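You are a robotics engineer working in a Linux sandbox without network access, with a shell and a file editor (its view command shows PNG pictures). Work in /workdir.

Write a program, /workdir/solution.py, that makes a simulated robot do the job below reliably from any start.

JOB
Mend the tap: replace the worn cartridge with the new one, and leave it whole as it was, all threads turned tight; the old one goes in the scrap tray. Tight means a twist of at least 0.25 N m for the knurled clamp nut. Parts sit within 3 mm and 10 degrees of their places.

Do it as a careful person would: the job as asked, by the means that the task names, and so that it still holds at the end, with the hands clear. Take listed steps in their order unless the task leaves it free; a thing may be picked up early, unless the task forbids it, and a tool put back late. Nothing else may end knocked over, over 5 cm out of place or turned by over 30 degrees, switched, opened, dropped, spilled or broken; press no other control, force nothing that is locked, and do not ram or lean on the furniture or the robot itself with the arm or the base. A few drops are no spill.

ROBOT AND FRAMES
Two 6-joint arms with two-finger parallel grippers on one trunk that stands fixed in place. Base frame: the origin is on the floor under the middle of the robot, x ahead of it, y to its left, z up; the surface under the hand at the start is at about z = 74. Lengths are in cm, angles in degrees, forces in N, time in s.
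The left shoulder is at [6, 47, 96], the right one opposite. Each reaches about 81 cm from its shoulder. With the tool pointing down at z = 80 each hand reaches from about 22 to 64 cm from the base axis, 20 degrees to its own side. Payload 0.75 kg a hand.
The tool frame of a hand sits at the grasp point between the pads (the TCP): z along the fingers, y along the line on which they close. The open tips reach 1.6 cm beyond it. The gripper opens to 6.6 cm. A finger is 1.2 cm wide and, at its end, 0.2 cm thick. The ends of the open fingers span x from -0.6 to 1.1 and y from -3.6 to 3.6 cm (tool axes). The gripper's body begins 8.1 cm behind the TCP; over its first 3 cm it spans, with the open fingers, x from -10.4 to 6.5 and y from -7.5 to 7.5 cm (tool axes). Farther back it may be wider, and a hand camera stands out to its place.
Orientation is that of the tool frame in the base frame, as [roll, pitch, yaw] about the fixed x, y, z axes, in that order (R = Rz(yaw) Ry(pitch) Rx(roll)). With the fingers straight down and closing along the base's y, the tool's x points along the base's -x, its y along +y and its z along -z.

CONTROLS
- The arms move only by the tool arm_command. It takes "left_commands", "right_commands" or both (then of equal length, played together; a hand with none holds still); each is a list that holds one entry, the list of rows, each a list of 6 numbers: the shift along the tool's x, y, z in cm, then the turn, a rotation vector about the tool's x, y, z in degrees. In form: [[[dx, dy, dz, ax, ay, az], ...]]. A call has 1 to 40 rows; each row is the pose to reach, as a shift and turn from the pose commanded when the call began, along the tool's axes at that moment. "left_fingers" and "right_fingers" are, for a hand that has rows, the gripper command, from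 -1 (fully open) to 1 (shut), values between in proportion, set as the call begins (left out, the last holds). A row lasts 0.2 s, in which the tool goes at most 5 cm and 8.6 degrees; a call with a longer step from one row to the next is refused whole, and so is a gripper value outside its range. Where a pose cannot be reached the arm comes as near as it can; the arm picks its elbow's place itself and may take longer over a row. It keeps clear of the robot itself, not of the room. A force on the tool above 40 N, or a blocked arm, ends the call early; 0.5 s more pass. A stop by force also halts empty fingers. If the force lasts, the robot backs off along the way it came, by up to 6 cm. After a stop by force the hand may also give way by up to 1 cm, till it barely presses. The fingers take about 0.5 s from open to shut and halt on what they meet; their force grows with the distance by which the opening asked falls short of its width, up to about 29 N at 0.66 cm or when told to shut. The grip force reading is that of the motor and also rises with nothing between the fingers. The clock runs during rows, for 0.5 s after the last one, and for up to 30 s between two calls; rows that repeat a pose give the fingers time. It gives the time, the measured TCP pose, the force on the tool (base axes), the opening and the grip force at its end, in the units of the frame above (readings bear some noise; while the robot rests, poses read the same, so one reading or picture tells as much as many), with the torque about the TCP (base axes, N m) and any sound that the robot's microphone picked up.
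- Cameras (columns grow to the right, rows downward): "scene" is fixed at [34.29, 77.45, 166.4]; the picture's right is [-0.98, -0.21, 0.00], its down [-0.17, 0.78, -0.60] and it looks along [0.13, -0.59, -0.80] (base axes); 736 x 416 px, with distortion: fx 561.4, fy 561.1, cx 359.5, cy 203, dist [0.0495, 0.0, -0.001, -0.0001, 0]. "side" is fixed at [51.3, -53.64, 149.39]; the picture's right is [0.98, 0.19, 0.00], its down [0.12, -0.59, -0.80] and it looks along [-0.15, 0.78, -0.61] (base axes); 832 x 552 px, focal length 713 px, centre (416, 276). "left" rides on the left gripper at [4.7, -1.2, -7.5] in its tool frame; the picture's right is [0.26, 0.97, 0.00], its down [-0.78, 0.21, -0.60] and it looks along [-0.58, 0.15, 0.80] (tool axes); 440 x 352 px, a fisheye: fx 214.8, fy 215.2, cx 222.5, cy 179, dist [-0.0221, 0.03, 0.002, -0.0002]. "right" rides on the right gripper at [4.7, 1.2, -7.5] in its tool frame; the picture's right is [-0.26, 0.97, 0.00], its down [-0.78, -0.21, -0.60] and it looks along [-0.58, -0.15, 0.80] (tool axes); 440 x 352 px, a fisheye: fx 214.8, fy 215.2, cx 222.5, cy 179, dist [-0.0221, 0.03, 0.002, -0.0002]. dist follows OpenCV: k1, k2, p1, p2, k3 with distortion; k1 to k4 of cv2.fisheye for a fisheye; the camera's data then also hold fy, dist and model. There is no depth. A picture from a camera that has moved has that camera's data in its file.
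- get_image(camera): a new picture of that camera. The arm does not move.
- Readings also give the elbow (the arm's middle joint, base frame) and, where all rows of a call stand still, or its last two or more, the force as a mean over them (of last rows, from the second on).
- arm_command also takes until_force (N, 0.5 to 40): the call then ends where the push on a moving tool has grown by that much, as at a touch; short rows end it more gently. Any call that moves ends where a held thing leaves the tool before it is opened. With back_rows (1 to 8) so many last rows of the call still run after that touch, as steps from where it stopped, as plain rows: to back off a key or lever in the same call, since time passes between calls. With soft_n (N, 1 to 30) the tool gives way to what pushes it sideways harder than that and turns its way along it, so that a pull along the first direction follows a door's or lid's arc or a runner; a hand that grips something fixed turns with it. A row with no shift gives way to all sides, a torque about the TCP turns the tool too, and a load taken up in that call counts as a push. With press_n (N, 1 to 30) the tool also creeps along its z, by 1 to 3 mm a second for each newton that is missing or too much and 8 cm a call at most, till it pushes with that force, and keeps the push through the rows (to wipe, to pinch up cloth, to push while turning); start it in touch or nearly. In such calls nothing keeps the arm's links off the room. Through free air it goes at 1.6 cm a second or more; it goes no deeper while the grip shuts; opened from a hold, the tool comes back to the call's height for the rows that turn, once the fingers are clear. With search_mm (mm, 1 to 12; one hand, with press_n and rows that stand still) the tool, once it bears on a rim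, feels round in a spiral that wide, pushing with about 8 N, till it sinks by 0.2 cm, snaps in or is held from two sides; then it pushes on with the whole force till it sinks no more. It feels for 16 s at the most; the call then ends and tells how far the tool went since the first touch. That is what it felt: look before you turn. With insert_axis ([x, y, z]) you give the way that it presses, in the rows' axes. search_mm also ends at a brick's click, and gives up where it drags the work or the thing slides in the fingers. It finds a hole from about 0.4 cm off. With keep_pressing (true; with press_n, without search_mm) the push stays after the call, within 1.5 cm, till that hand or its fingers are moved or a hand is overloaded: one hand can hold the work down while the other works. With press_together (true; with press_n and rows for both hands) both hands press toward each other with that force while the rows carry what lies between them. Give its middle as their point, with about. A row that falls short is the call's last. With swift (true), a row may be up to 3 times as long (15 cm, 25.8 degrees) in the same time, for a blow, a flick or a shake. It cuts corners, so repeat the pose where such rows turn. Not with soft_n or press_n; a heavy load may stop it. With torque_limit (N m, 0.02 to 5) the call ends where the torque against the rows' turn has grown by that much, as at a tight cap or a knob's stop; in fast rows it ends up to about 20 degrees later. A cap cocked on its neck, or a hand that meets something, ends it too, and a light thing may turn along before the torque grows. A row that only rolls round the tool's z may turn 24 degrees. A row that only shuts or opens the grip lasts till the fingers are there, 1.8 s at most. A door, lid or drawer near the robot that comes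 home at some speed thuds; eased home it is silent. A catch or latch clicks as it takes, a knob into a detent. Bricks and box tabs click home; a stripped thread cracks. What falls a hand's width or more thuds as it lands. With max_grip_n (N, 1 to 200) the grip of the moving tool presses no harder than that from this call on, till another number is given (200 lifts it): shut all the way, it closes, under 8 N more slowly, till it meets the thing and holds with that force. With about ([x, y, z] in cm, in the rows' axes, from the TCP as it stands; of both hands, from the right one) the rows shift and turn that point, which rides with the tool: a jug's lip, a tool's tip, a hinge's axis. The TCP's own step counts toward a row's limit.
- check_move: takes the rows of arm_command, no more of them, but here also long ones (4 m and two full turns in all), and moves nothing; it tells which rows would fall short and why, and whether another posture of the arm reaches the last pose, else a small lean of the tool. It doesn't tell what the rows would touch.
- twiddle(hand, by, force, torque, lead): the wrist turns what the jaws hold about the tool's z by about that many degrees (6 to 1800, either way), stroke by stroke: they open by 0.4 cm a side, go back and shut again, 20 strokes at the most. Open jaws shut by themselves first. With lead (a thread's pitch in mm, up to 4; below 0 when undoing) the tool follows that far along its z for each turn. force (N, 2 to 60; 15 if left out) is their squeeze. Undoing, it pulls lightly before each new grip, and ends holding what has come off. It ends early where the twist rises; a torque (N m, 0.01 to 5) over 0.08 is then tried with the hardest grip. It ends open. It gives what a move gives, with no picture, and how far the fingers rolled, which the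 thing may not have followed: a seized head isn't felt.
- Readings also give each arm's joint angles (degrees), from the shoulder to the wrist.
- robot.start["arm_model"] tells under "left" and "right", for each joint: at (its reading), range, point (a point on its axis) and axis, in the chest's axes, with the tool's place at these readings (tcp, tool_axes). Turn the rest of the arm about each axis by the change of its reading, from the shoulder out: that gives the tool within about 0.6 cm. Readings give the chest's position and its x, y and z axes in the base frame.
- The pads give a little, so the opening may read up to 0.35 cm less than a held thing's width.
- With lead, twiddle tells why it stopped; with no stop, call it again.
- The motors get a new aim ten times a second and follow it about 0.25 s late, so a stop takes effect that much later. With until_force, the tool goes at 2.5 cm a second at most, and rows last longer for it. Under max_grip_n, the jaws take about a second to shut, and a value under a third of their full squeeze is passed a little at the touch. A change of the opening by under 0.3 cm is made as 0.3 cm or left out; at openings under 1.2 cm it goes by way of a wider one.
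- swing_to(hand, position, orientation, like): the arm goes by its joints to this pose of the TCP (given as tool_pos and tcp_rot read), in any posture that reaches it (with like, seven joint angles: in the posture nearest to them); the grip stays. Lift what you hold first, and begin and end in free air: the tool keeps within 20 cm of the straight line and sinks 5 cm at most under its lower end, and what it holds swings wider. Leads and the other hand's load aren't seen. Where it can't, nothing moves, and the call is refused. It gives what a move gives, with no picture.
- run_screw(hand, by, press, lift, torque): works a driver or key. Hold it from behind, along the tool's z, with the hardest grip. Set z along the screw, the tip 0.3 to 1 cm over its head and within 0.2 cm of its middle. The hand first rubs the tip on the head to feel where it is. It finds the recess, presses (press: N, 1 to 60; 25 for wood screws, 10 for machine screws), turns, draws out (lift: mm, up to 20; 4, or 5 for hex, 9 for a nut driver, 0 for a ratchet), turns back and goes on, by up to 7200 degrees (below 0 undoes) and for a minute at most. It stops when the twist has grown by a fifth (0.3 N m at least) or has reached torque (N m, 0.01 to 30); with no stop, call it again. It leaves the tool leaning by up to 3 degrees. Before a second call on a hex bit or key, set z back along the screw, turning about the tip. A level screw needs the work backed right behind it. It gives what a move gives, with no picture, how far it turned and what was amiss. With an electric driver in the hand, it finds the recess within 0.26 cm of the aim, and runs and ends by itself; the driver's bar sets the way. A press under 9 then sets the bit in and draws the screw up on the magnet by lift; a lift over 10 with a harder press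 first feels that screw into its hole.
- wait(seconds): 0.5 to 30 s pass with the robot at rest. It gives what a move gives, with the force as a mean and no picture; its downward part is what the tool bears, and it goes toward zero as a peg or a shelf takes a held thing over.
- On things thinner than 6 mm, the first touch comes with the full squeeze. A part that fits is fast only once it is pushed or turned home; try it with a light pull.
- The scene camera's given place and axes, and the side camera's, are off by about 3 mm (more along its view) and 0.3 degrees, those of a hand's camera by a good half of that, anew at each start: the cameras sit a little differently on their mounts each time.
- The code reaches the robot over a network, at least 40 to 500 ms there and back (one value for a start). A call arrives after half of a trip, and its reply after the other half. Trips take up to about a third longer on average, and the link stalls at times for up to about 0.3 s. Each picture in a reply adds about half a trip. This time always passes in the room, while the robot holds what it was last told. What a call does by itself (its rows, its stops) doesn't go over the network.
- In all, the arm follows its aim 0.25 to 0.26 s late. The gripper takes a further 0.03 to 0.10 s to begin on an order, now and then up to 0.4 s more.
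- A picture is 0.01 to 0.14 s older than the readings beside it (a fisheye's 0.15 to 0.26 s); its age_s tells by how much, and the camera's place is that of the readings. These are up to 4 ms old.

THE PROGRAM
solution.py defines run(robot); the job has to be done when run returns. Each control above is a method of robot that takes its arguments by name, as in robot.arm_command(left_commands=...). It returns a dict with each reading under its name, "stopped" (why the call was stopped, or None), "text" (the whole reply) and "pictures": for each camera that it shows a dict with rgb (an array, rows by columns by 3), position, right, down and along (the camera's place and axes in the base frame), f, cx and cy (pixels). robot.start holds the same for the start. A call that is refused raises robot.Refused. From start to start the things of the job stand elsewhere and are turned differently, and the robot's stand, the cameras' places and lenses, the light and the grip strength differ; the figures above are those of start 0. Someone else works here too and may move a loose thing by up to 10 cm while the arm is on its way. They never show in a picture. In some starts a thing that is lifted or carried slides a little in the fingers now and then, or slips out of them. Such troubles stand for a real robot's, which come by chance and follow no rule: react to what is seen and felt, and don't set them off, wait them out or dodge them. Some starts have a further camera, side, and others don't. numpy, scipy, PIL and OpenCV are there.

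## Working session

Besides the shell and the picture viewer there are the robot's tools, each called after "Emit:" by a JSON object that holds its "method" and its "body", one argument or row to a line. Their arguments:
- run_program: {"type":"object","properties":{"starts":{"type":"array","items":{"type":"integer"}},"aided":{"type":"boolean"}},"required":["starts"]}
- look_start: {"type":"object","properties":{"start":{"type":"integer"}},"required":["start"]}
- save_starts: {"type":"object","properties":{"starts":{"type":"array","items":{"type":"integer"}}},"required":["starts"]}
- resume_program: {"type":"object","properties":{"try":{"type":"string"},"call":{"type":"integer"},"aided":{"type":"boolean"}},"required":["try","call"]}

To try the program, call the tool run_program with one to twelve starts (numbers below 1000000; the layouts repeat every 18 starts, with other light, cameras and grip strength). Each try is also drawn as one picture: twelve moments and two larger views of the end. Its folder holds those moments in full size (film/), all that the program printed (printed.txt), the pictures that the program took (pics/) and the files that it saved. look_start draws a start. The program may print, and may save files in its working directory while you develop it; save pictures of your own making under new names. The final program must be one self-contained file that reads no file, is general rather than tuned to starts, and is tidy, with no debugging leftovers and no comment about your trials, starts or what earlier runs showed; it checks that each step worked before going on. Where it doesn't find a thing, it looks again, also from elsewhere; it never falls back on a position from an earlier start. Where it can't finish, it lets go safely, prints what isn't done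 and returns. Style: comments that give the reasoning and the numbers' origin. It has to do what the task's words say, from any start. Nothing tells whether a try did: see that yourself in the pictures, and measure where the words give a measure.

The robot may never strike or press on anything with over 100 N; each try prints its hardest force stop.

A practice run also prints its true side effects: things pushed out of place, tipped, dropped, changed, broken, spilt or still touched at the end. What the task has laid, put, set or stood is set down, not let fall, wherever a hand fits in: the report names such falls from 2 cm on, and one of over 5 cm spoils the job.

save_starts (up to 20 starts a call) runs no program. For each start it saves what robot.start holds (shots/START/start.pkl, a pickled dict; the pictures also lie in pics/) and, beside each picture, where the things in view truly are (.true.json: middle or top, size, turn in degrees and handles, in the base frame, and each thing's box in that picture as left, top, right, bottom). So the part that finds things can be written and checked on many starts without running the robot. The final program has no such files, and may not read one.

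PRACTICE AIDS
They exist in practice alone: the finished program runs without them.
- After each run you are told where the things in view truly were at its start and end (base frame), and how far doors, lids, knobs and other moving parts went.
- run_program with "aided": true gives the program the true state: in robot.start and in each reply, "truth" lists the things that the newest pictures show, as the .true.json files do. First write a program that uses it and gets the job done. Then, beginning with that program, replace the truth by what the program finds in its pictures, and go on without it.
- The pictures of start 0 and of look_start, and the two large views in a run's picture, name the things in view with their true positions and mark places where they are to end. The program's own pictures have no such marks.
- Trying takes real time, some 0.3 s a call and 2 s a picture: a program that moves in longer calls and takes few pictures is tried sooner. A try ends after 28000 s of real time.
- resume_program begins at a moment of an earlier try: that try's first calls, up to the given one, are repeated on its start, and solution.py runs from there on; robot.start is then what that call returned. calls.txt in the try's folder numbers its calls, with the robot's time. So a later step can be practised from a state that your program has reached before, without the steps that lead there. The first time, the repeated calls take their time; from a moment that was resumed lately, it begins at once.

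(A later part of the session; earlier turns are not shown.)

```bash
cd /workdir && wc -l src/*.py && ls dev | head -150 && ls runs | tail -20
```

```text
   98 src/a_head.py
  171 src/b_camera.py
  209 src/c_bench.py
  295 src/d_hand.py
  111 src/e_find.py
  335 src/f_part.py
  776 src/h_job.py
 1995 total
base0.py
base1.py
cam.py
cl.py
cq.py
data.py
drops.pkl
e1.py
e10.py
e11.py
e12.py
e13.py
e14.py
e15.py
e16.py
e2.py
e3.py
e4.py
e5.py
e6.py
e7.py
e8.py
e9.py
ed.py
hook.py
hook10.py
hook2.py
hook3.py
hook4.py
hook5.py
hook6.py
hook7.py
hook8.py
hook9.py
ik.py
kin.py
lay.py
lg.py
lib.py
lying.pkl
mk.sh
mont.py
off.py
p1.py
p2.py
p3.py
p4.py
p5.py
p6.py
reg0.py
rs.py
sheet.py
showlog.py
sl.py
solution_037.py
solution_042.py
src_v1
src_v2
src_v3
src_v4
src_v5
src_v6
src_v7
src_v8
srcload.py
stem.pkl
t1.py
t10.py
t11.py
t12.py
t13.py
t14.py
t15.py
t16.py
t17.py
t18.py
t19.py
t2.py
t20.py
t21.py
t22.py
t23.py
t24.py
t25.py
t26.py
t3.py
t30.py
t31.py
t32.py
t33.py
t34.py
t35.py
t36.py
t37.py
t38.py
t39.py
t4.py
t40.py
t41.py
t42.py
t43.py
t44.py
t45.py
t5.py
t50.py
t51.py
t52.py
t53.py
t54.py
t55.py
t55.txt
t55b.txt
t56.py
t6.py
t60.py
t61.py
t61.txt
t7.py
t8.py
t9.py
042_start75
042_start76
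042_start77
042_start78
042_start79
042_start80
042_start81
043_start3
044_start0
044_start1
044_start10
044_start11
044_start12
044_start2
044_start4
044_start5
044_start6
044_start7
044_start8
044_start9
```

```bash
cd /workdir && cat src/h_job.py
```

```text
# ---------------------------------------------------------------------------------------------
# The job
# ---------------------------------------------------------------------------------------------

class Job:
    HOVER = 6.0         # cm over a grasp: the fingertips clear every part, and the camera sees it
    SEEN = 0.5          # the share of a part's contours that counts as seeing it
    HELD = 0.4          # the same between the fingers, which hide some of them
    SURE = 0.7          # the share that no chance fit gets
    MOVED = 11.0        # cm: somebody may move a loose thing by 10
    ASIDE = np.array([-8.0, 18.0, 0.0])     # from the tap to where the left hand best puts things down
    MEETING = np.array([35.0, 0.0, 98.0])   # where the hands meet: midway, short of the tap

    def __init__(self, robot):
        self.robot, self.bench = robot, Bench()
        self.left, self.right = Hand(robot, "left", self.bench), Hand(robot, "right", self.bench)
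        self.scene = View(robot.start["pictures"]["scene"])
        # The hands and their leans, in the order of choice; leaning ahead lengthens the reach.
        self.ways = [(self.left, 0)] + [(hand, lean) for lean in (15, 25, 33, 42, 0, -15)
                                        for hand in (self.left, self.right)]
        self.lever, self.shroud, self.nut, self.ring = Lever(), Shroud(), Nut(), Ring()
        self.worn, self.new = WornCartridge(), NewCartridge()
        self.parts = [self.lever, self.shroud, self.nut, self.ring, self.worn, self.new]
        self.tap = self.tray = None
        self.taken = []     # places on the bench that turned out not to be bare

    # -- finding things -----------------------------------------------------------------------

    def overview(self):
        """A new picture of the fixed camera, in the map's frame, with the arms out of the way."""
        for hand in (self.right, self.left):
            hand.park()
        picture = self.robot.get_image(camera="scene")["pictures"]["scene"]
        return View(picture).placed(self.scene.p, self.scene.R)

    def survey(self):
        """Map the bench, and measure the tap's axis and the direction of its lever."""
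        hand, views = self.left, [self.overview(), self.scene]
        block = next((b for b in map(find_block, views) if b is not None), None)
        if block is None:
            raise Trouble("the tap was not found")
        self.bench.hide_tap(block, 4.5)
        for view in views:
            self.bench.add(view)
        top, sights = at_height(block, LEVER_TOP), {}
        # Looking to the right, the hand has the most wood in common with the fixed camera.  The
        # last picture extends the map to the left, where the parts will stand.
        for yaw, offset in ((-90, 5.5 * UP), (-170, 3.5 * UP), (-90, 3.5 * UP), (0, 3.5 * UP),
                            (90, 3.5 * UP), (0, self.ASIDE + 4.5 * UP)):
            hand.travel(top + offset, tool_rot(yaw))
            view = hand.look()
            if hand.score < hand.MATCHED:
                continue
            dots = find_dots(view, top, 1 if sights else 5) if apart(hand.p, top) < 5 else None
            if dots is not None:
                top, sights[len(self.bench.views)] = view.hit(dots, LEVER_TOP).mean(0), dots
                self.bench.hide_tap(top, 3.5)
            self.bench.add(view)
        if len(sights) < 3:
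            raise Trouble("the tap's lever was not found")
        self.bench.adjust()
        origins, to_red, to_blue = np.moveaxis(
            [(self.bench.views[i].p, *self.bench.views[i].rays(dots)) for i, dots in sights.items()], 1, 0)
        red, blue = meet(origins, to_red), meet(origins, to_blue)
        top = (red + blue) / 2
        self.tap, self.lever.aim = at_height(top, BENCH_Z), bearing(blue - red) - 90
        # The fixed camera's distance is known to 1 % only; the tap's height sets the scale.
        self.bench.rescale((LEVER_TOP - BENCH_Z) / (top[2] - BENCH_Z), self.tap)
        self.scene, hand.matched_at = self.bench.views[0], None
        for part in self.parts[:5]:
            part.foot = at_height(self.tap, part.seat_z)
        self.lever.R = turn(UP * self.lever.aim)
        self.tray = self.scan(find_tray, self.scene, "scrap tray")
        self.new.foot = self.scan(find_blue, self.scene, self.new.name)

    def lookouts(self, centre):
        """Pictures from travelling height, round a place; each with the middle of what it shows."""
        for offset in sorted(itertools.product((0, -12, 12), (0, -14, 14)), key=np.count_nonzero):
            place = at_height(centre[:2] + offset, Hand.TRAVEL_Z)
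            hand = self.left if place[1] > -5 else self.right
            R = tool_rot(hand.azimuth(place))
            place = hand.overhead(at_height((max(place[0], 28), place[1]), 0), R)
            self.use(hand).travel(place, R)
            yield hand.look(), at_height(place + 4 * heading(hand.azimuth(place)), BENCH_Z)

    def scan(self, finder, view, name):
        """Find a coloured thing in the fixed camera's picture, or else with the hands' cameras."""
        middle = np.array([48.0, 0.0, BENCH_Z])
        views = itertools.chain([view], (seen for seen, _ in self.lookouts(middle)))
        for place in (finder(view, middle, 32) for view in views):
            if place is not None:
                return place
        raise Trouble(f"the {name} was not found")

    def follow_tray(self, view):
        """Note where the tray is now, for somebody may have moved it."""
        tray = find_tray(view, self.tray, self.MOVED)
        self.tray = self.scan(find_tray, self.overview(), "scrap tray") if tray is None else tray

    def is_taken(self, place, part):
        """Whether another part is at this place: two cannot be in one."""
        return any(apart(place, other.foot) < 3 for other in self.parts if other is not part)

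    def stands(self, view, part, near, reach, floor=0.0):
        """Whether a picture shows the part standing near a place; if so, its pose is noted."""
        near = at_height(near, BENCH_Z + floor)
        seen, foot, R = part.fit(view, near, upright(part.R), reach, 0.15, 1.5)
        # Over a wide area chance fits score up to 0.65.
        if seen <= (self.SEEN if reach < 3 else 0.66) or self.is_taken(foot, part):
            return False
        # Seen aslant, a cartridge that lies is much like one that stands.
        if part.matt and seen < self.SURE and part.fit_lying(view, near, reach + 3)[0] > seen:
            return False
        part.foot, part.R = foot, upright(R)
        return True

    def sits(self, view, part, slack=1):
        """Whether a picture shows the part on the tap; if so, its pose is noted."""
        seen, foot, R = part.fit(view, at_height(self.tap, part.foot[2]), upright(part.R),
                                 0.3 * slack, 1.2 * slack, 2 * slack)
        if seen > self.SEEN:
            part.foot, part.R = foot, upright(R)
        return seen > self.SEEN

    def look_down_on(self, place, z, wrists=(0, 90, 160)):
        """A picture with the left camera, which is 4.8 cm off the tool's axis, over a place."""
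        hand = self.use(self.left)
        for wrist in wrists:
            R = tool_rot(hand.azimuth(place) + wrist)
            p = at_height(place - 0.85 * R @ hand.mount, z)
            if hand.reaches(p, R):
                break
        hand.travel(p, R)
        return hand.look()

    def read_notch(self):
        """Measure the direction of the gap in the empty seat's brass rim.

        Glare can hide much of the brass, so pictures from several sides that agree count together.
        """
        readings = []
        for wrists in ((0, 90, 160), (-90, -160), (160,), (90, 160), (-160,)):
            view = self.look_down_on(self.tap, 92, wrists)
            middle, seen = find_collar(view, self.tap)
            if seen > 0.3:
                readings.append(find_mark(view, middle, 1.94, 0.9))
                alike = [(clarity, notch) for notch, clarity in readings
                         if abs(wrap(notch - readings[-1][0])) < 5]
                if np.prod([clarity for clarity, _ in alike]) > 4:
                    self.new.aim = max(alike)[1]
                    return
        raise Trouble("the notch for the cartridge's lug was not found")

    def find_again(self, view, part, reach):
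        """Note where a picture shows a part that was left standing; somebody may have moved it."""
        if not any(self.stands(view, part, part.foot, slack) for slack in (reach, self.MOVED)):
            raise Mishap(f"the {part.name} does not stand where it was")

    def read_lug(self):
        """Measure the direction of the new cartridge's lug, which stands out seen from above."""
        new = self.new
        for wrists in [(0, 90, 160)] * 2 + [(-90, -160), (90, 160), (160,)]:
            view = self.look_down_on(new.foot, BENCH_Z + 9.5, wrists)
            self.find_again(view, new, 1.5)
            if apart(view.p, new.foot) < 1.8:
                lug, clarity = find_mark(view, new.foot + 3.2 * UP, 1.92, 0.75)
                if clarity > 5:
                    new.R, new.lug_read_at = turn(UP * lug), new.foot
                    return
        raise Trouble("the new cartridge's lug was not found")

    # -- choosing hands and places ------------------------------------------------------------

    def use(self, hand):
        """Get the other arm out of this one's way."""
        (self.right if hand is self.left else self.left).park()
        return hand

    def is_clear(self, hand, part, p, R):
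        """Whether a hand reaches a pose from above, clear of the bench and of what stands tall."""
        # The tap's rims, the spout (rising to 12.3 cm at 16 from the axis), a cartridge's top.
        rims = [(2.75, COLLAR_Z)] + [(radius, other.seat_z + top) for other in self.parts
                                     if other.on_tap() and other is not part
                                     for radius, _, top in other.drums]
        points = [at_height(self.tap + r * heading(a), z) for r, z in rims for a in range(0, 360, 45)]
        points += [self.tap + 7.5 * UP + d * (heading(self.lever.aim) + 0.3 * UP) for d in range(4, 19)]
        points += [other.foot + 7.3 * UP for other in (self.worn, self.new) if other is not part]
        q = (np.array(points)[:, None] - np.outer(range(0, 13, 2), UP) - p) @ R
        # The body spans x from -10.4 to 6.5 and y from -7.5 to 7.5, from 8.1 behind the tool point.
        body, fingers = ([-10.4, -7.5, -np.inf], [6.5, 7.5, -8.1]), ([-1, -5, -8.1], [1.5, 5, 1.6])
        gap = min(np.linalg.norm(np.maximum(0, np.maximum(low - q, q - high)), axis=2).min()
                  for low, high in (body, fingers))
        lowest = min((p + R @ [x, y, -8.1])[2] for x in (-10.4, 6.5) for y in (-7.5, 7.5))
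        # The wrist meets the trunk 22.5 cm from the robot's middle.
        return (hand.reaches(p + self.HOVER * UP, R) and apart(p - 20 * R[:, 2], (0, 0)) > 24.5
                and min(gap, lowest - BENCH_Z) > 0.8)

    def serves(self, hand, lean, part, place):
        """Whether a hand that leans so far can take a part that stands here."""
        R = tool_rot(hand.facing(place, lean), lean)
        return self.is_clear(hand, part, part.grasp_point(at_height(place, BENCH_Z), R), R)

    def way(self, part, *places):
        """The hand and the lean that serve all these places: the left, upright, if it can."""
        for hand, lean in self.ways:
            if all(self.serves(hand, lean, part, place) for place in places):
                return hand, lean
        raise Trouble(f"the {part.name} is, or has to go, out of reach")

    def others(self, part):
        """The places that the other parts take up on the bench."""
        return [other.middle() + span * other.R[:, 0] for other in self.parts if other is not part
                for span in other.spans if not other.on_tap()]

    def has_room(self, part, place, radius):
        """Whether the bench is bare round a place, and stays well clear of the other things."""
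        return (apart(place, self.tray) > radius + 7 and self.bench.is_bare(place, radius)
                and all(apart(place, other) > radius + 4.5 for other in self.others(part) + self.taken))

    def is_handy(self, part, place, blade, slack=0.0):
        """Whether the left hand, upright, can take a part here at any yaw; `blade` is its x axis.

        Out to 54 cm it also gets over the place at travelling height.  The gripper's body stands
        out by 12.8 cm, the tap's by 2.75.
        """
        return (24 - slack < apart(place, self.left.shoulder) < 54 + slack
                and apart(place, self.tap) > 16 - slack
                and all(self.has_room(part, place + span * blade, 5 - span / 3 - slack)
                        for span in part.spans))

    def spots(self, part, near):
        """Places all over the bench, the nearest first."""
        places = [np.array([x, y, BENCH_Z]) for x in range(28, 60, 2) for y in range(-36, 64, 2)]
        yield from sorted(places, key=lambda place: apart(place, near))
        raise Trouble(f"there is no room for the {part.name}")

    # -- taking and putting down --------------------------------------------------------------

    def grip(self, hand, part, R, lean=0):
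        """Come down on a part from just over it, and shut the fingers."""
        if not hand.descend(part.grasp_point(part.foot, R), R):
            hand.relax()
            raise Mishap(f"something was in the way to the {part.name}")
        # Fingers that shut on a part that somebody has just moved would knock it over.
        if not part.on_tap():
            seen, _, _ = part.fit(hand.look(), part.foot, part.R, 0.3, 0.15, 1.5)
            if seen < self.HELD:
                raise Mishap(f"the {part.name} is not between the fingers")
        if abs(hand.shut(part.squeeze) - part.width) > 0.3:
            raise Mishap(f"the {part.name} was not gripped")
        # Closing brings the part to the middle between the fingers.
        part.foot = part.foot - hand.R[:, 1] * (hand.R[:, 1] @ (part.foot + part.grip * UP - hand.p))
        hand.lean = lean
        hand.hold(part)

    def yaw_at_tap(self, part):
        """The hand's yaw for pulling a part off or pushing it home.

        Under load the soft arm strays along its reach.  Fingers that close along that line keep
        the part from twisting out of them; only the lever has to be held across its blade.
        """
        return self.lever.aim if part is self.lever else self.left.azimuth(self.tap) + 90

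    def draw_off(self, part):
        """Pull the held part up off the tap; a push fit takes up to 25 N."""
        hand = self.left
        for _ in range(4):
            hand.press(30, 2.0, way=UP)
            if hand.load()[0][2] > part.seat_z + part.entry + 0.3:
                return True
        return False

    def approach_on_tap(self, part):
        """Bring the open hand over a part on the tap, and see that it is there."""
< truncated lines 277-466 >
        seen, *pose = max(found, key=lambda fit: fit[0], default=[0])
        if seen < self.SEEN + 0.05:
            raise Trouble(f"the {part.name} was not found")
        part.foot, part.R, part.inverted = pose

    def roomiest(self, part, grasps):
        """Of some clear grasps (hand, p, R, ...), the first with the most room for the fingertips.

        What the map does not show as wood is taken to be as high as the tap's block, 3 cm.
        """
        def room(grasp):
            _, p, R, *_ = grasp
            tips = p + np.r_[Hand.FINGERTIP, Hand.FINGERTIP * [1, -1, 1]] @ R.T
            return sum((tip[2] > BENCH_Z + 3.2 or self.bench.is_bare(tip, 0.5))
                       and all(apart(tip, thing) > 2.7 for thing in things) for tip in tips)
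        things = self.others(part) + [part.foot + span * part.R[:, 0] for span in part.spans[1:]]
        clear = [grasp for grasp in grasps if self.is_clear(grasp[0], part, *grasp[1:3])]
        if not clear:
            raise Trouble(f"the {part.name} has fallen out of reach")
        return max(clear, key=room)

    def cramped_grip(self, part):
        """The hand, lean and yaw for a part that may stand close to something."""
        ways = [(hand, tool_rot(yaw, lean), lean, yaw)
                for hand, lean in self.ways for yaw in hand.yaws(part.foot, lean)]
        hand, _, _, lean, yaw = self.roomiest(
            part, [(hand, part.grasp_point(part.foot, R), R, *rest) for hand, R, *rest in ways])
        return hand, lean, yaw

    def take_lying(self, hand, part, fingers, side):
        """Grip a lying part across its axis, and lift it."""
        for reach in (6, 2):
            p, R = part.grasp_across(fingers, side)
            self.use(hand).travel(p + self.HOVER * UP, R)
            seen, foot, lie = part.fit_lying(hand.look(), part.middle(), reach)
            if seen < self.SEEN or angle_between(lie[:, 2], part.R[:, 2]) > 30:
                raise Mishap(f"the {part.name} has moved")
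            part.foot, part.R = foot, lie
        # Wide open, the lower of two leaning fingers would meet the bench.
        hand.open(min(part.width + 2.3, hand.OPEN))
        if not hand.descend(*part.grasp_across(fingers, side)):
            hand.relax()
            raise Mishap(f"something was in the way to the {part.name}")
        if not part.width - 0.35 < hand.shut() < 2 * part.drums[0][0] + 0.5:
            raise Mishap(f"the {part.name} was not gripped")
        hand.hold(part)
        hand.lift(hand.p[2] + 4)

    def stand_up(self, part):
        """Stand a part that lies on its side on its foot again.

        So near the bench the hand cannot turn from upright to level, but it can from 35 degrees
        one way to 55 the other.  For that the part is first laid where the gripper's body has
        room behind it, pointing 45 degrees off the arm's line, clear of the wrist's dead point.
        """
        self.bench.add(self.overview())     # where it stood before, the bench is bare now
        ways = [(hand, tool_rot(yaw, lean)[:, 2], np.sign(heading(hand.azimuth(part.foot)) @ part.R[:, 2]))
                for hand, lean in self.ways for yaw in hand.yaws(part.foot, lean)]
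        hand, _, _, fingers, side = self.roomiest(
            part, [(hand, *part.grasp_across(*way), *way) for hand, *way in ways])
        self.take_lying(hand, part, fingers, side)
        hand.lean = 0

        def laying(place, yaw):
            foot = at_height(place + part.waist * heading(yaw), part.lying_z + 2)
            return hand.carrying_to(foot, yaw + 180 * (side > 0), -heading(yaw))

        def suits(raiser, place, yaw):
            return (self.is_clear(raiser, part, place + 1.5 * UP, tool_rot(yaw + 180, -35))
                    and self.is_clear(raiser, part, place + (part.waist + 0.5) * UP, tool_rot(yaw, 55))
                    and self.is_clear(hand, part, *laying(place, yaw))
                    and self.has_room(part, place - 8 * heading(yaw), 7))
        raiser, place, yaw = next((raiser, place, raiser.azimuth(place) + off)
                                  for place in self.spots(part, part.foot)
                                  if apart(place, self.tap) > 16 and self.has_room(part, place, 5)
                                  for raiser in (self.left, self.right) for off in (-45, 45)
                                  if suits(raiser, place, raiser.azimuth(place) + off))
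        hand.travel(*laying(place, yaw))
        self.lower(hand, part.lying_z)
        hand.open(min(part.width + 2.3, hand.OPEN))
        hand.lift(hand.p[2] + 4)
        hand.open()
        self.take_lying(raiser, part, tool_rot(yaw, 35)[:, 2], 1)
        raiser.lean = 55
        raiser.travel(*raiser.carrying_to(place + 2.5 * UP, yaw))
        self.lower(raiser, BENCH_Z)
        part.foot, part.R = at_height(part.foot, BENCH_Z), upright(part.R)
        raiser.open()
        raiser.lift(raiser.p[2] + self.HOVER)

    def turn_over(self, part):
        """The left hand holds a part out level, and the right takes it by its other end.

        The left's fingers close level and the right's upright, so they pass each other.  The two
        hands meet at 20 degrees: leaning so, the right then reaches a place that the left does too.
        """
        giver, taker, lean = self.pick_up(part), self.right, 20
        giver.hold_out(self.MEETING, 90 + lean / 2, lean / 2 - 90)
        giver.look()
        taker.hold_out(self.MEETING + [-2, -13, 3], -lean / 2, 90 - lean / 2)
        turned, level = copy.copy(part), taker.R
        turned.inverted, (foot, R) = not part.inverted, part.other_end(*giver.load())

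        def grasp(gap):
            tool = swing(heading(lean / 2 - 90), R[:, 2]) @ level
            return turned.grasp_point(foot, tool, R[:, 2]) + gap * R[:, 2], tool
        # Level cameras see little of the bench, so the part is measured anew from ever nearer.
        # It is fitted in a frame in which it stands upright.
        for gap, slack in ((8, 3.5), (5, 1), (3.5, 0.6)):
            for _ in range(2):
                taker.correct(*grasp(gap))
            view, frame = taker.look(), swing(R[:, 2], UP)
            view.tint()
            seen, at, lie = turned.fit(view.placed(frame @ (view.p - foot), frame @ view.R),
                                       np.zeros(3), frame @ R, slack, slack / 2, 3 * slack)
            if seen < self.HELD:
                raise Mishap(f"the right hand does not see the {part.name}")
            foot, R = foot + frame.T @ at, frame.T @ lie
        for gap in (2.8, 2.1, 1.4, 0.7, 0, 0):
            taker.correct(*grasp(gap))
        if abs(taker.shut(part.squeeze) - part.width) > 0.3:
            raise Mishap(f"the right hand did not get hold of the {part.name}")
        giver.open()
        part.foot, part.R, part.inverted, taker.lean = foot, R, turned.inverted, lean
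        taker.hold(part)
        for hand in (giver, taker):
            hand.withdraw()
        self.stand_aside(self.use(taker), self.MEETING)

    def retrieve(self, part):
        """Find a part that may have fallen, and get it to stand upright on a handy place."""
        for _ in range(6):
            self.seek(part)
            if part is self.worn and apart(part.middle(), self.tray) < 4:
                return
            if part.lies():
                self.stand_up(part)
            elif not self.is_handy(part, part.foot, part.R[:, 0], slack=1):
                self.stand_aside(self.pick_up(part, cramped=True), self.tap + self.ASIDE)
            elif part.inverted:
                self.turn_over(part)
            else:
                return
        raise Trouble(f"the {part.name} could not be set upright")

    # -- the nut ------------------------------------------------------------------------------

    def reach_round_nut(self, wrist):
        """Bring the open fingers round the nut, on its axis, with the wrist at one end of its range."""
        hand, nut = self.left, self.nut
        p = at_height(self.tap, nut.foot[2] + nut.grip)
        hand.roll(wrist - hand.wrist)
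        hand.look()
        R = tool_rot(hand.azimuth(self.tap) + wrist)
        hand.move(p + 3.5 * UP, R)
        if not hand.descend(p, R):
            raise Mishap("something was in the way to the clamp nut")

    def unscrew(self):
        """Turn the nut in strokes of 320 degrees till it lifts off."""
        hand, nut = self.left, self.nut
        rise = nut.PITCH * 320 / 360
        self.reach_round_nut(-160)
        for stroke in range(1, 10):
            if abs(hand.shut() - nut.width) > 0.3:
                raise Mishap("the clamp nut was not gripped")
            hand.roll(320, rise)
            if stroke * rise > nut.THREAD:
                nut.foot = at_height(self.tap, nut.seat_z + nut.THREAD)
                hand.lean = 0
                hand.hold(nut)
                hand.press(8, 1.6, way=UP)
                if hand.load()[0][2] > nut.seat_z + nut.THREAD + 0.6 and self.draw_off(nut):
                    return
            hand.open()
            hand.roll(-160 - hand.wrist)
        raise Trouble("the clamp nut does not come off")

    def screw_on(self):
        """Run the nut down with a light grip, which slips at the end; then tighten it by degrees."""
        hand, nut = self.left, self.nut
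        self.reach_round_nut(160)
        for _ in range(9):
            hand.shut(15)
            hand.roll(-160 - hand.wrist, -nut.PITCH * 320 / 360, pace=15, torque_limit=0.2)
            if hand.stopped and hand.wrist > -130:
                hand.relax()
                if self.tighten():
                    break
            hand.open()
            hand.roll(160 - hand.wrist)
        else:
            raise Mishap("the clamp nut does not get tight")
        hand.relax()
        hand.open()

    def tighten(self):
        """Add to the twist till it reads 0.5 N m: the 0.25 asked, the wrist's friction and a margin."""
        hand, start = self.left, self.left.wrist
        hand.shut()
        for _ in range(20):
            if hand.moment[2] > 0.5:
                return True
            if hand.wrist < start - 25:
                break
            # The wrist's twist grows by 0.17 N m for each degree that its command leads.
            hand.roll(-np.clip((0.6 - hand.moment[2]) / 0.17, 1, 3))
        return False

    # -- the steps ----------------------------------------------------------------------------

    def recover(self, part):
        """After a mishap, get the part to stand on the bench or sit on the tap, and know where."""
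        self.new.lug_read_at = None
        for hand in sorted((self.left, self.right), key=lambda hand: bool(hand.grasp)):
            if hand.grasp and angle_between(hand.R[:, 2], -hand.load()[1][:, 2]) < 60:
                hand.withdraw()
                if apart(hand.p, self.tap) < 2:
                    self.draw_off(part)
                self.stand_aside(self.use(hand), self.tap + self.ASIDE)
            elif np.linalg.norm(hand.p - hand.home) > 5:
                hand.let_go()
        if apart(part.foot, self.tap) < 2 and part.on_tap():
            part.foot = at_height(self.tap, part.seat_z + 0.7)
        else:
            part.foot = at_height(part.foot, BENCH_Z)
            self.retrieve(part)

    def persist(self, step, part):
        """Do a step; after a mishap, begin it again from where the part has got to."""
        for attempt in range(8):
            try:
                if attempt:
                    self.recover(part)
                return step(part)
            except Mishap as mishap:
                print(f"{mishap}; trying again")
        raise Trouble(f"the {part.name} could not be handled")

    def remove(self, part):
        if part.on_tap():
            self.take_off(part)
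            self.stand_aside(self.left, self.tap + self.ASIDE)

    def scrap(self, worn):
        """Take the worn cartridge to the tray, changing the grip on the way if the tray is far."""
        if apart(worn.middle(), self.tray) < 4:
            return      # it has slipped into the tray, where it may as well lie
        hand = self.left if worn.on_tap() else None
        if hand:
            self.take_off(worn)
        for _ in range(6):
            hand = hand or self.pick_up(worn, self.tray)
            if not self.serves(hand, hand.lean, worn, self.tray):
                self.stand_aside(hand, (self.tap + self.tray) / 2, self.way(worn, self.tray))
                hand = None
                continue
            yaw, was = hand.facing(self.tray, hand.lean), self.tray
            self.follow_tray(self.carry(hand, at_height(self.tray, BENCH_Z + self.HOVER), yaw))
            if apart(self.tray, was) < 2.5:
                self.follow_tray(self.set_down(hand, self.tray, yaw, floor=0.4))
                if apart(self.tray, worn.foot) < 3.5:       # the tray is 10 cm wide, the cartridge 3.5
                    return
                hand = None
        raise Trouble("the worn cartridge did not get to the tray")

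    def fit(self, part):
        """Put a part on the tap; one that the left hand cannot take upright is brought nearer first."""
        if part.on_tap():
            self.remove(part)
        hand = self.pick_up(part)
        while (hand, hand.lean) != (self.left, 0):
            self.stand_aside(hand, (self.tap + part.foot) / 2)
            hand = self.pick_up(part)
        self.put_on(part)
        if part is self.nut:
            self.check_seat(part, part.sunk)
            self.screw_on()
        self.check_seat(part, part.height_error)

    def steps(self):
        """The job, as (what is still to do, how)."""
        yield "finding the tap", self.survey
        for part in (self.lever, self.shroud, self.nut, self.ring):
            yield f"taking off the {part.name}", functools.partial(self.persist, self.remove, part)
        yield "scrapping the worn cartridge", functools.partial(self.persist, self.scrap, self.worn)
        yield "finding the notch", self.read_notch
        for part in (self.new, self.ring, self.nut, self.shroud, self.lever):
            yield f"fitting the {part.name}", functools.partial(self.persist, self.fit, part)

    def leave(self):
        """Put down what a hand still holds, and get the hands clear."""
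        for hand in sorted((self.left, self.right), key=lambda hand: bool(hand.part)):
            for act in (hand.let_go, hand.park):
                with contextlib.suppress(Trouble, self.robot.Refused):
                    act()


def run(robot):
    job = Job(robot)
    steps = list(job.steps())
    for done, (_, step) in enumerate(steps):
        try:
            step()
        except (Trouble, robot.Refused) as trouble:
            print(f"Stopped: {trouble}.  Not done: {', '.join(name for name, _ in steps[done:])}.")
            break
    else:
        print("The tap is mended, and the worn cartridge is in the scrap tray.")
    job.leave()
```

```bash
cd /workdir && sed -n 272,472p src/h_job.py
```

```text
                return True
        return False

    def approach_on_tap(self, part):
        """Bring the open hand over a part on the tap, and see that it is there."""
        hand, R = self.use(self.left), tool_rot(self.yaw_at_tap(part))
        for height, slack in ((4.0, 1), (6.0, 1), (7.0, 2)):
            hand.travel(part.grasp_point(part.foot, R) + height * UP, R)
            if self.sits(hand.look(), part, slack):
                return R
        part.foot = self.tap
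        raise Mishap(f"the {part.name} is not on the tap")

    def take_off(self, part):
        """Take a part off the tap, and keep it in the left hand."""
        R = self.approach_on_tap(part)
        # As built, these two sit true on the axis; they are seen from the pose that puts parts back.
        if part in (self.shroud, self.nut) and self.worn.on_tap():
            self.tap = at_height(0.3 * self.tap + 0.7 * part.foot, BENCH_Z)
        if part is self.nut:
            return self.unscrew()
        seated = part.foot[2] < part.seat_z + part.height_error + 0.15
        part.foot = at_height(self.tap, part.seat_z if seated else part.foot[2])
        self.grip(self.left, part, R)
        if not self.draw_off(part):
            raise Mishap(f"the {part.name} does not come off")

    def grip_for(self, part, *places):
        """The hand, lean and yaw for picking a part up to take it to these places."""
        hand, lean = self.way(part, part.foot, *places)
        azimuth = hand.facing(part.foot, lean)
        if (hand, lean) != (self.left, 0) or part.aim is None:
            return hand, lean, azimuth
        if part is self.new and (part.lug_read_at is None or apart(part.lug_read_at, part.foot) > 0.8):
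            self.read_lug()
        # As the hand will stand at the tap, so far as the wrist turns (175 degrees either way).
        # A lever that is to be turned over is gripped along its blade; the other hand grips across.
        yaw = bearing(part.R[:, 0]) - part.aim + self.yaw_at_tap(part) + 90 * part.inverted
        return hand, lean, azimuth + np.clip(wrap(yaw - azimuth), -165, 165)

    def pick_up(self, part, *places, cramped=False):
        """Pick a part up from the bench.  It is looked at first, for it may have been moved."""
        for _ in range(6):
            hand, lean, yaw = self.cramped_grip(part) if cramped else self.grip_for(part, *places)
            R, was = tool_rot(yaw, lean), (part.foot, part.R)
            self.use(hand).travel(part.grasp_point(part.foot, R) + self.HOVER * UP, R)
            self.find_again(hand.look(), part, 2)
            if (apart(part.foot, was[0]) < (0.8 if cramped or part is self.new and lean == 0 else 2)
                    and angle_between(part.R[:, 0], was[1][:, 0]) < 8):
                self.grip(hand, part, R, lean)
                hand.lift(hand.p[2] + 4)
                return hand
        raise Trouble(f"the {part.name} could not be picked up")

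    def carry(self, hand, foot, yaw):
        """Bring the held part upright to a place, and look how it sits in the fingers there."""
        part = hand.part
        hand.travel(*hand.carrying_to(foot, yaw))
        view = hand.look()
        # The pose noted at the grasp is good to 2 mm; only a clearly better fit shows a slide.
        kept = part.fit(view, *hand.load(), 0.25, 0.3, 1.5)
        slid = part.fit(view, *hand.load(), 1.0, 1.5, 6)
        seen, part.foot, part.R = slid if slid[0] > kept[0] + 0.1 else kept
        if seen < self.HELD:
            part.foot, part.R = hand.load()
        hand.hold(part)
        return view

    def lower(self, hand, z):
        """Lower the held part till it bears, which should be with its foot at this height."""
        for _ in range(3):
            before = hand.p[2]
            hand.press(3, 3.2)
            if hand.load()[0][2] < z + 0.25 or hand.p[2] > before - 0.1:
                break
        hand.part.foot, hand.part.R = hand.load()

    def set_down(self, hand, place, yaw, floor=0.0):
        """Lower the held part onto a place, let go, and see that it stands."""
        part = hand.part
        hand.move(*hand.carrying_to(at_height(place, BENCH_Z + floor + 1.8), yaw))
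        self.lower(hand, BENCH_Z + floor)
        # If it bears too early, it has either slid down between the fingers or met something.
        if part.foot[2] > BENCH_Z + floor + 1.0 and not self.stands(hand.look(), part, place, 1, floor):
            self.taken.append(place)
            raise Mishap(f"something was in the way of the {part.name}")
        hand.open()
        hand.lift(hand.p[2] + self.HOVER)
        view = hand.look()
        if not self.stands(view, part, part.foot, 2, floor):
            raise Mishap(f"the {part.name} does not stand where it was put")
        return view

    def stand_aside(self, hand, near, *ways):
        """Stand the held part on a bare place that the left hand, upright, and these ways serve."""
        part, ways = hand.part, [(self.left, 0), (hand, hand.lean), *ways]
        for place in self.spots(part, near):
            yaw = hand.facing(place, hand.lean)
            if part is self.lever and (hand, hand.lean) == (self.left, 0):
                yaw = hand.yaw_for(0)
            if not (self.is_handy(part, place, tool_rot(yaw, hand.lean) @ hand.grasp[1][:, 0])
                    and all(self.serves(*way, part, place) for way in ways)):
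                continue
            # From 3 cm beyond it, the camera sees the place in the rows above the held part.
            view = self.carry(hand, hand.overhead(place + 3 * heading(yaw), tool_rot(yaw, hand.lean))
                              - part.grip * UP, yaw)
            if not self.bench.shows_taken(view, place, view.project(part.foot + 2.2 * hand.R[:, 0])[1]):
                return self.set_down(hand, place, yaw)
            self.taken.append(place)

    def put_on(self, part):
        """Lower the held part onto the tap and push it home, feeling for the way in if it catches."""
        hand = self.left

        def pose(over_seat):
            yaw = self.yaw_at_tap(part) if part.aim is None else hand.yaw_for(part.aim)
            return hand.carrying_to(at_height(self.tap, part.seat_z + over_seat), yaw), yaw

        def over_seat():
            return hand.load()[0][2] - part.seat_z
        self.carry(hand, at_height(self.tap, part.seat_z + part.entry + 4), pose(0)[1])
        # On a steady way down the joints' friction is steady too, and the corrections settle.
        for above in (2.6, 1.8, 1.1, 0.7, 0.5, 0.35, 0.2):
            hand.correct(*pose(part.entry + above)[0])
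            if above < 1 and apart(hand.load()[0], self.tap) < 0.08:
                break
        hand.press(4, 0.8 + part.entry / 1.6)
        if over_seat() > part.sunk:
            hand.press(7, 0.4, search_mm=4)
        if over_seat() > part.sunk:
            raise Mishap(f"the {part.name} did not find its way in")
        # Push fits take up to 25 N.  A push that is not straight jams, so the hand gives way sideways.
        # At 30 N the arm bends by 0.2 cm, so a part that is home reads that much under its seat.
        if part.tight_fit:
            hand.press(15, 2.0, soft_n=3)
            for _ in range(3):
                before = over_seat()
                hand.press(30, 2.6, soft_n=3)
                if over_seat() < -0.3 or before - 0.15 < over_seat() < 0.2:
                    break
            if over_seat() > 0.4:
                raise Mishap(f"the {part.name} does not go home")
        part.foot, part.R = hand.load()
        hand.open()

    def check_seat(self, part, most):
        """Back off, and see that the part sits at most so far over its seat, the right way round."""
        def is_right():
            return part.foot[2] < part.seat_z + most and (
                part is not self.lever or abs(wrap(bearing(part.R[:, 0]) - part.aim)) < 7)
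        self.left.lift(self.left.p[2] + 4.5)
        if not (self.sits(self.left.look(), part) and is_right()):
            self.approach_on_tap(part)      # a second look, before undoing anything
            if not is_right():
                raise Mishap(f"the {part.name} does not sit right")

    # -- a part that has fallen ---------------------------------------------------------------

    def peer_at(self, place, part):
        """A picture of a place on the bench: from close by, or else from travelling height."""
        for distance, (hand, lean) in itertools.product((9, 14, 21), self.ways):
            R = tool_rot(hand.facing(place, lean), lean)
            p = at_height(place, BENCH_Z + 1) - distance * R[:, 2]
            if self.is_clear(hand, part, p - self.HOVER * UP * (distance > 20), R):
                self.use(hand).travel(p, R)
                return hand.look()
        return None

    def clues(self, part):
        """Where a lost part may be: where it was, where the bench has changed, and all round."""
        was = part.middle()
        yield was
        changes = find_changes(self.scene, self.overview())
        yield from [place for place in changes if apart(place, self.tap) > 4
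                    and all(apart(place, other) > 2.5 for other in self.others(part))][:4]
        for view, middle in self.lookouts(was):
            seen, foot, _, _ = part.identify(view, middle, self.MOVED)
            if seen > 0.6 and not self.is_taken(foot, part):
                yield foot

    def seek(self, part):
        """Find a part on the bench, whichever way up.  Only a picture aimed at it counts."""
        found = []
        for place in self.clues(part):
            for reach in (6, 2.5, 2.5):
                view = self.peer_at(place, part)
                seen, foot, R, inverted = part.identify(view, place, reach) if view else [0] * 4
                if seen < self.SEEN - 0.1 or self.is_taken(foot, part):
                    break
                aimed_at, place = place, foot + part.half * R[:, 2]
                if apart(place, aimed_at) < 1.5:
                    found.append((seen, foot, R, inverted))
                    break
            if found and found[-1][0] > self.SURE:
                break
        seen, *pose = max(found, key=lambda fit: fit[0], default=[0])
        if seen < self.SEEN + 0.05:
            raise Trouble(f"the {part.name} was not found")
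        part.foot, part.R, part.inverted = pose

    def roomiest(self, part, grasps):
```

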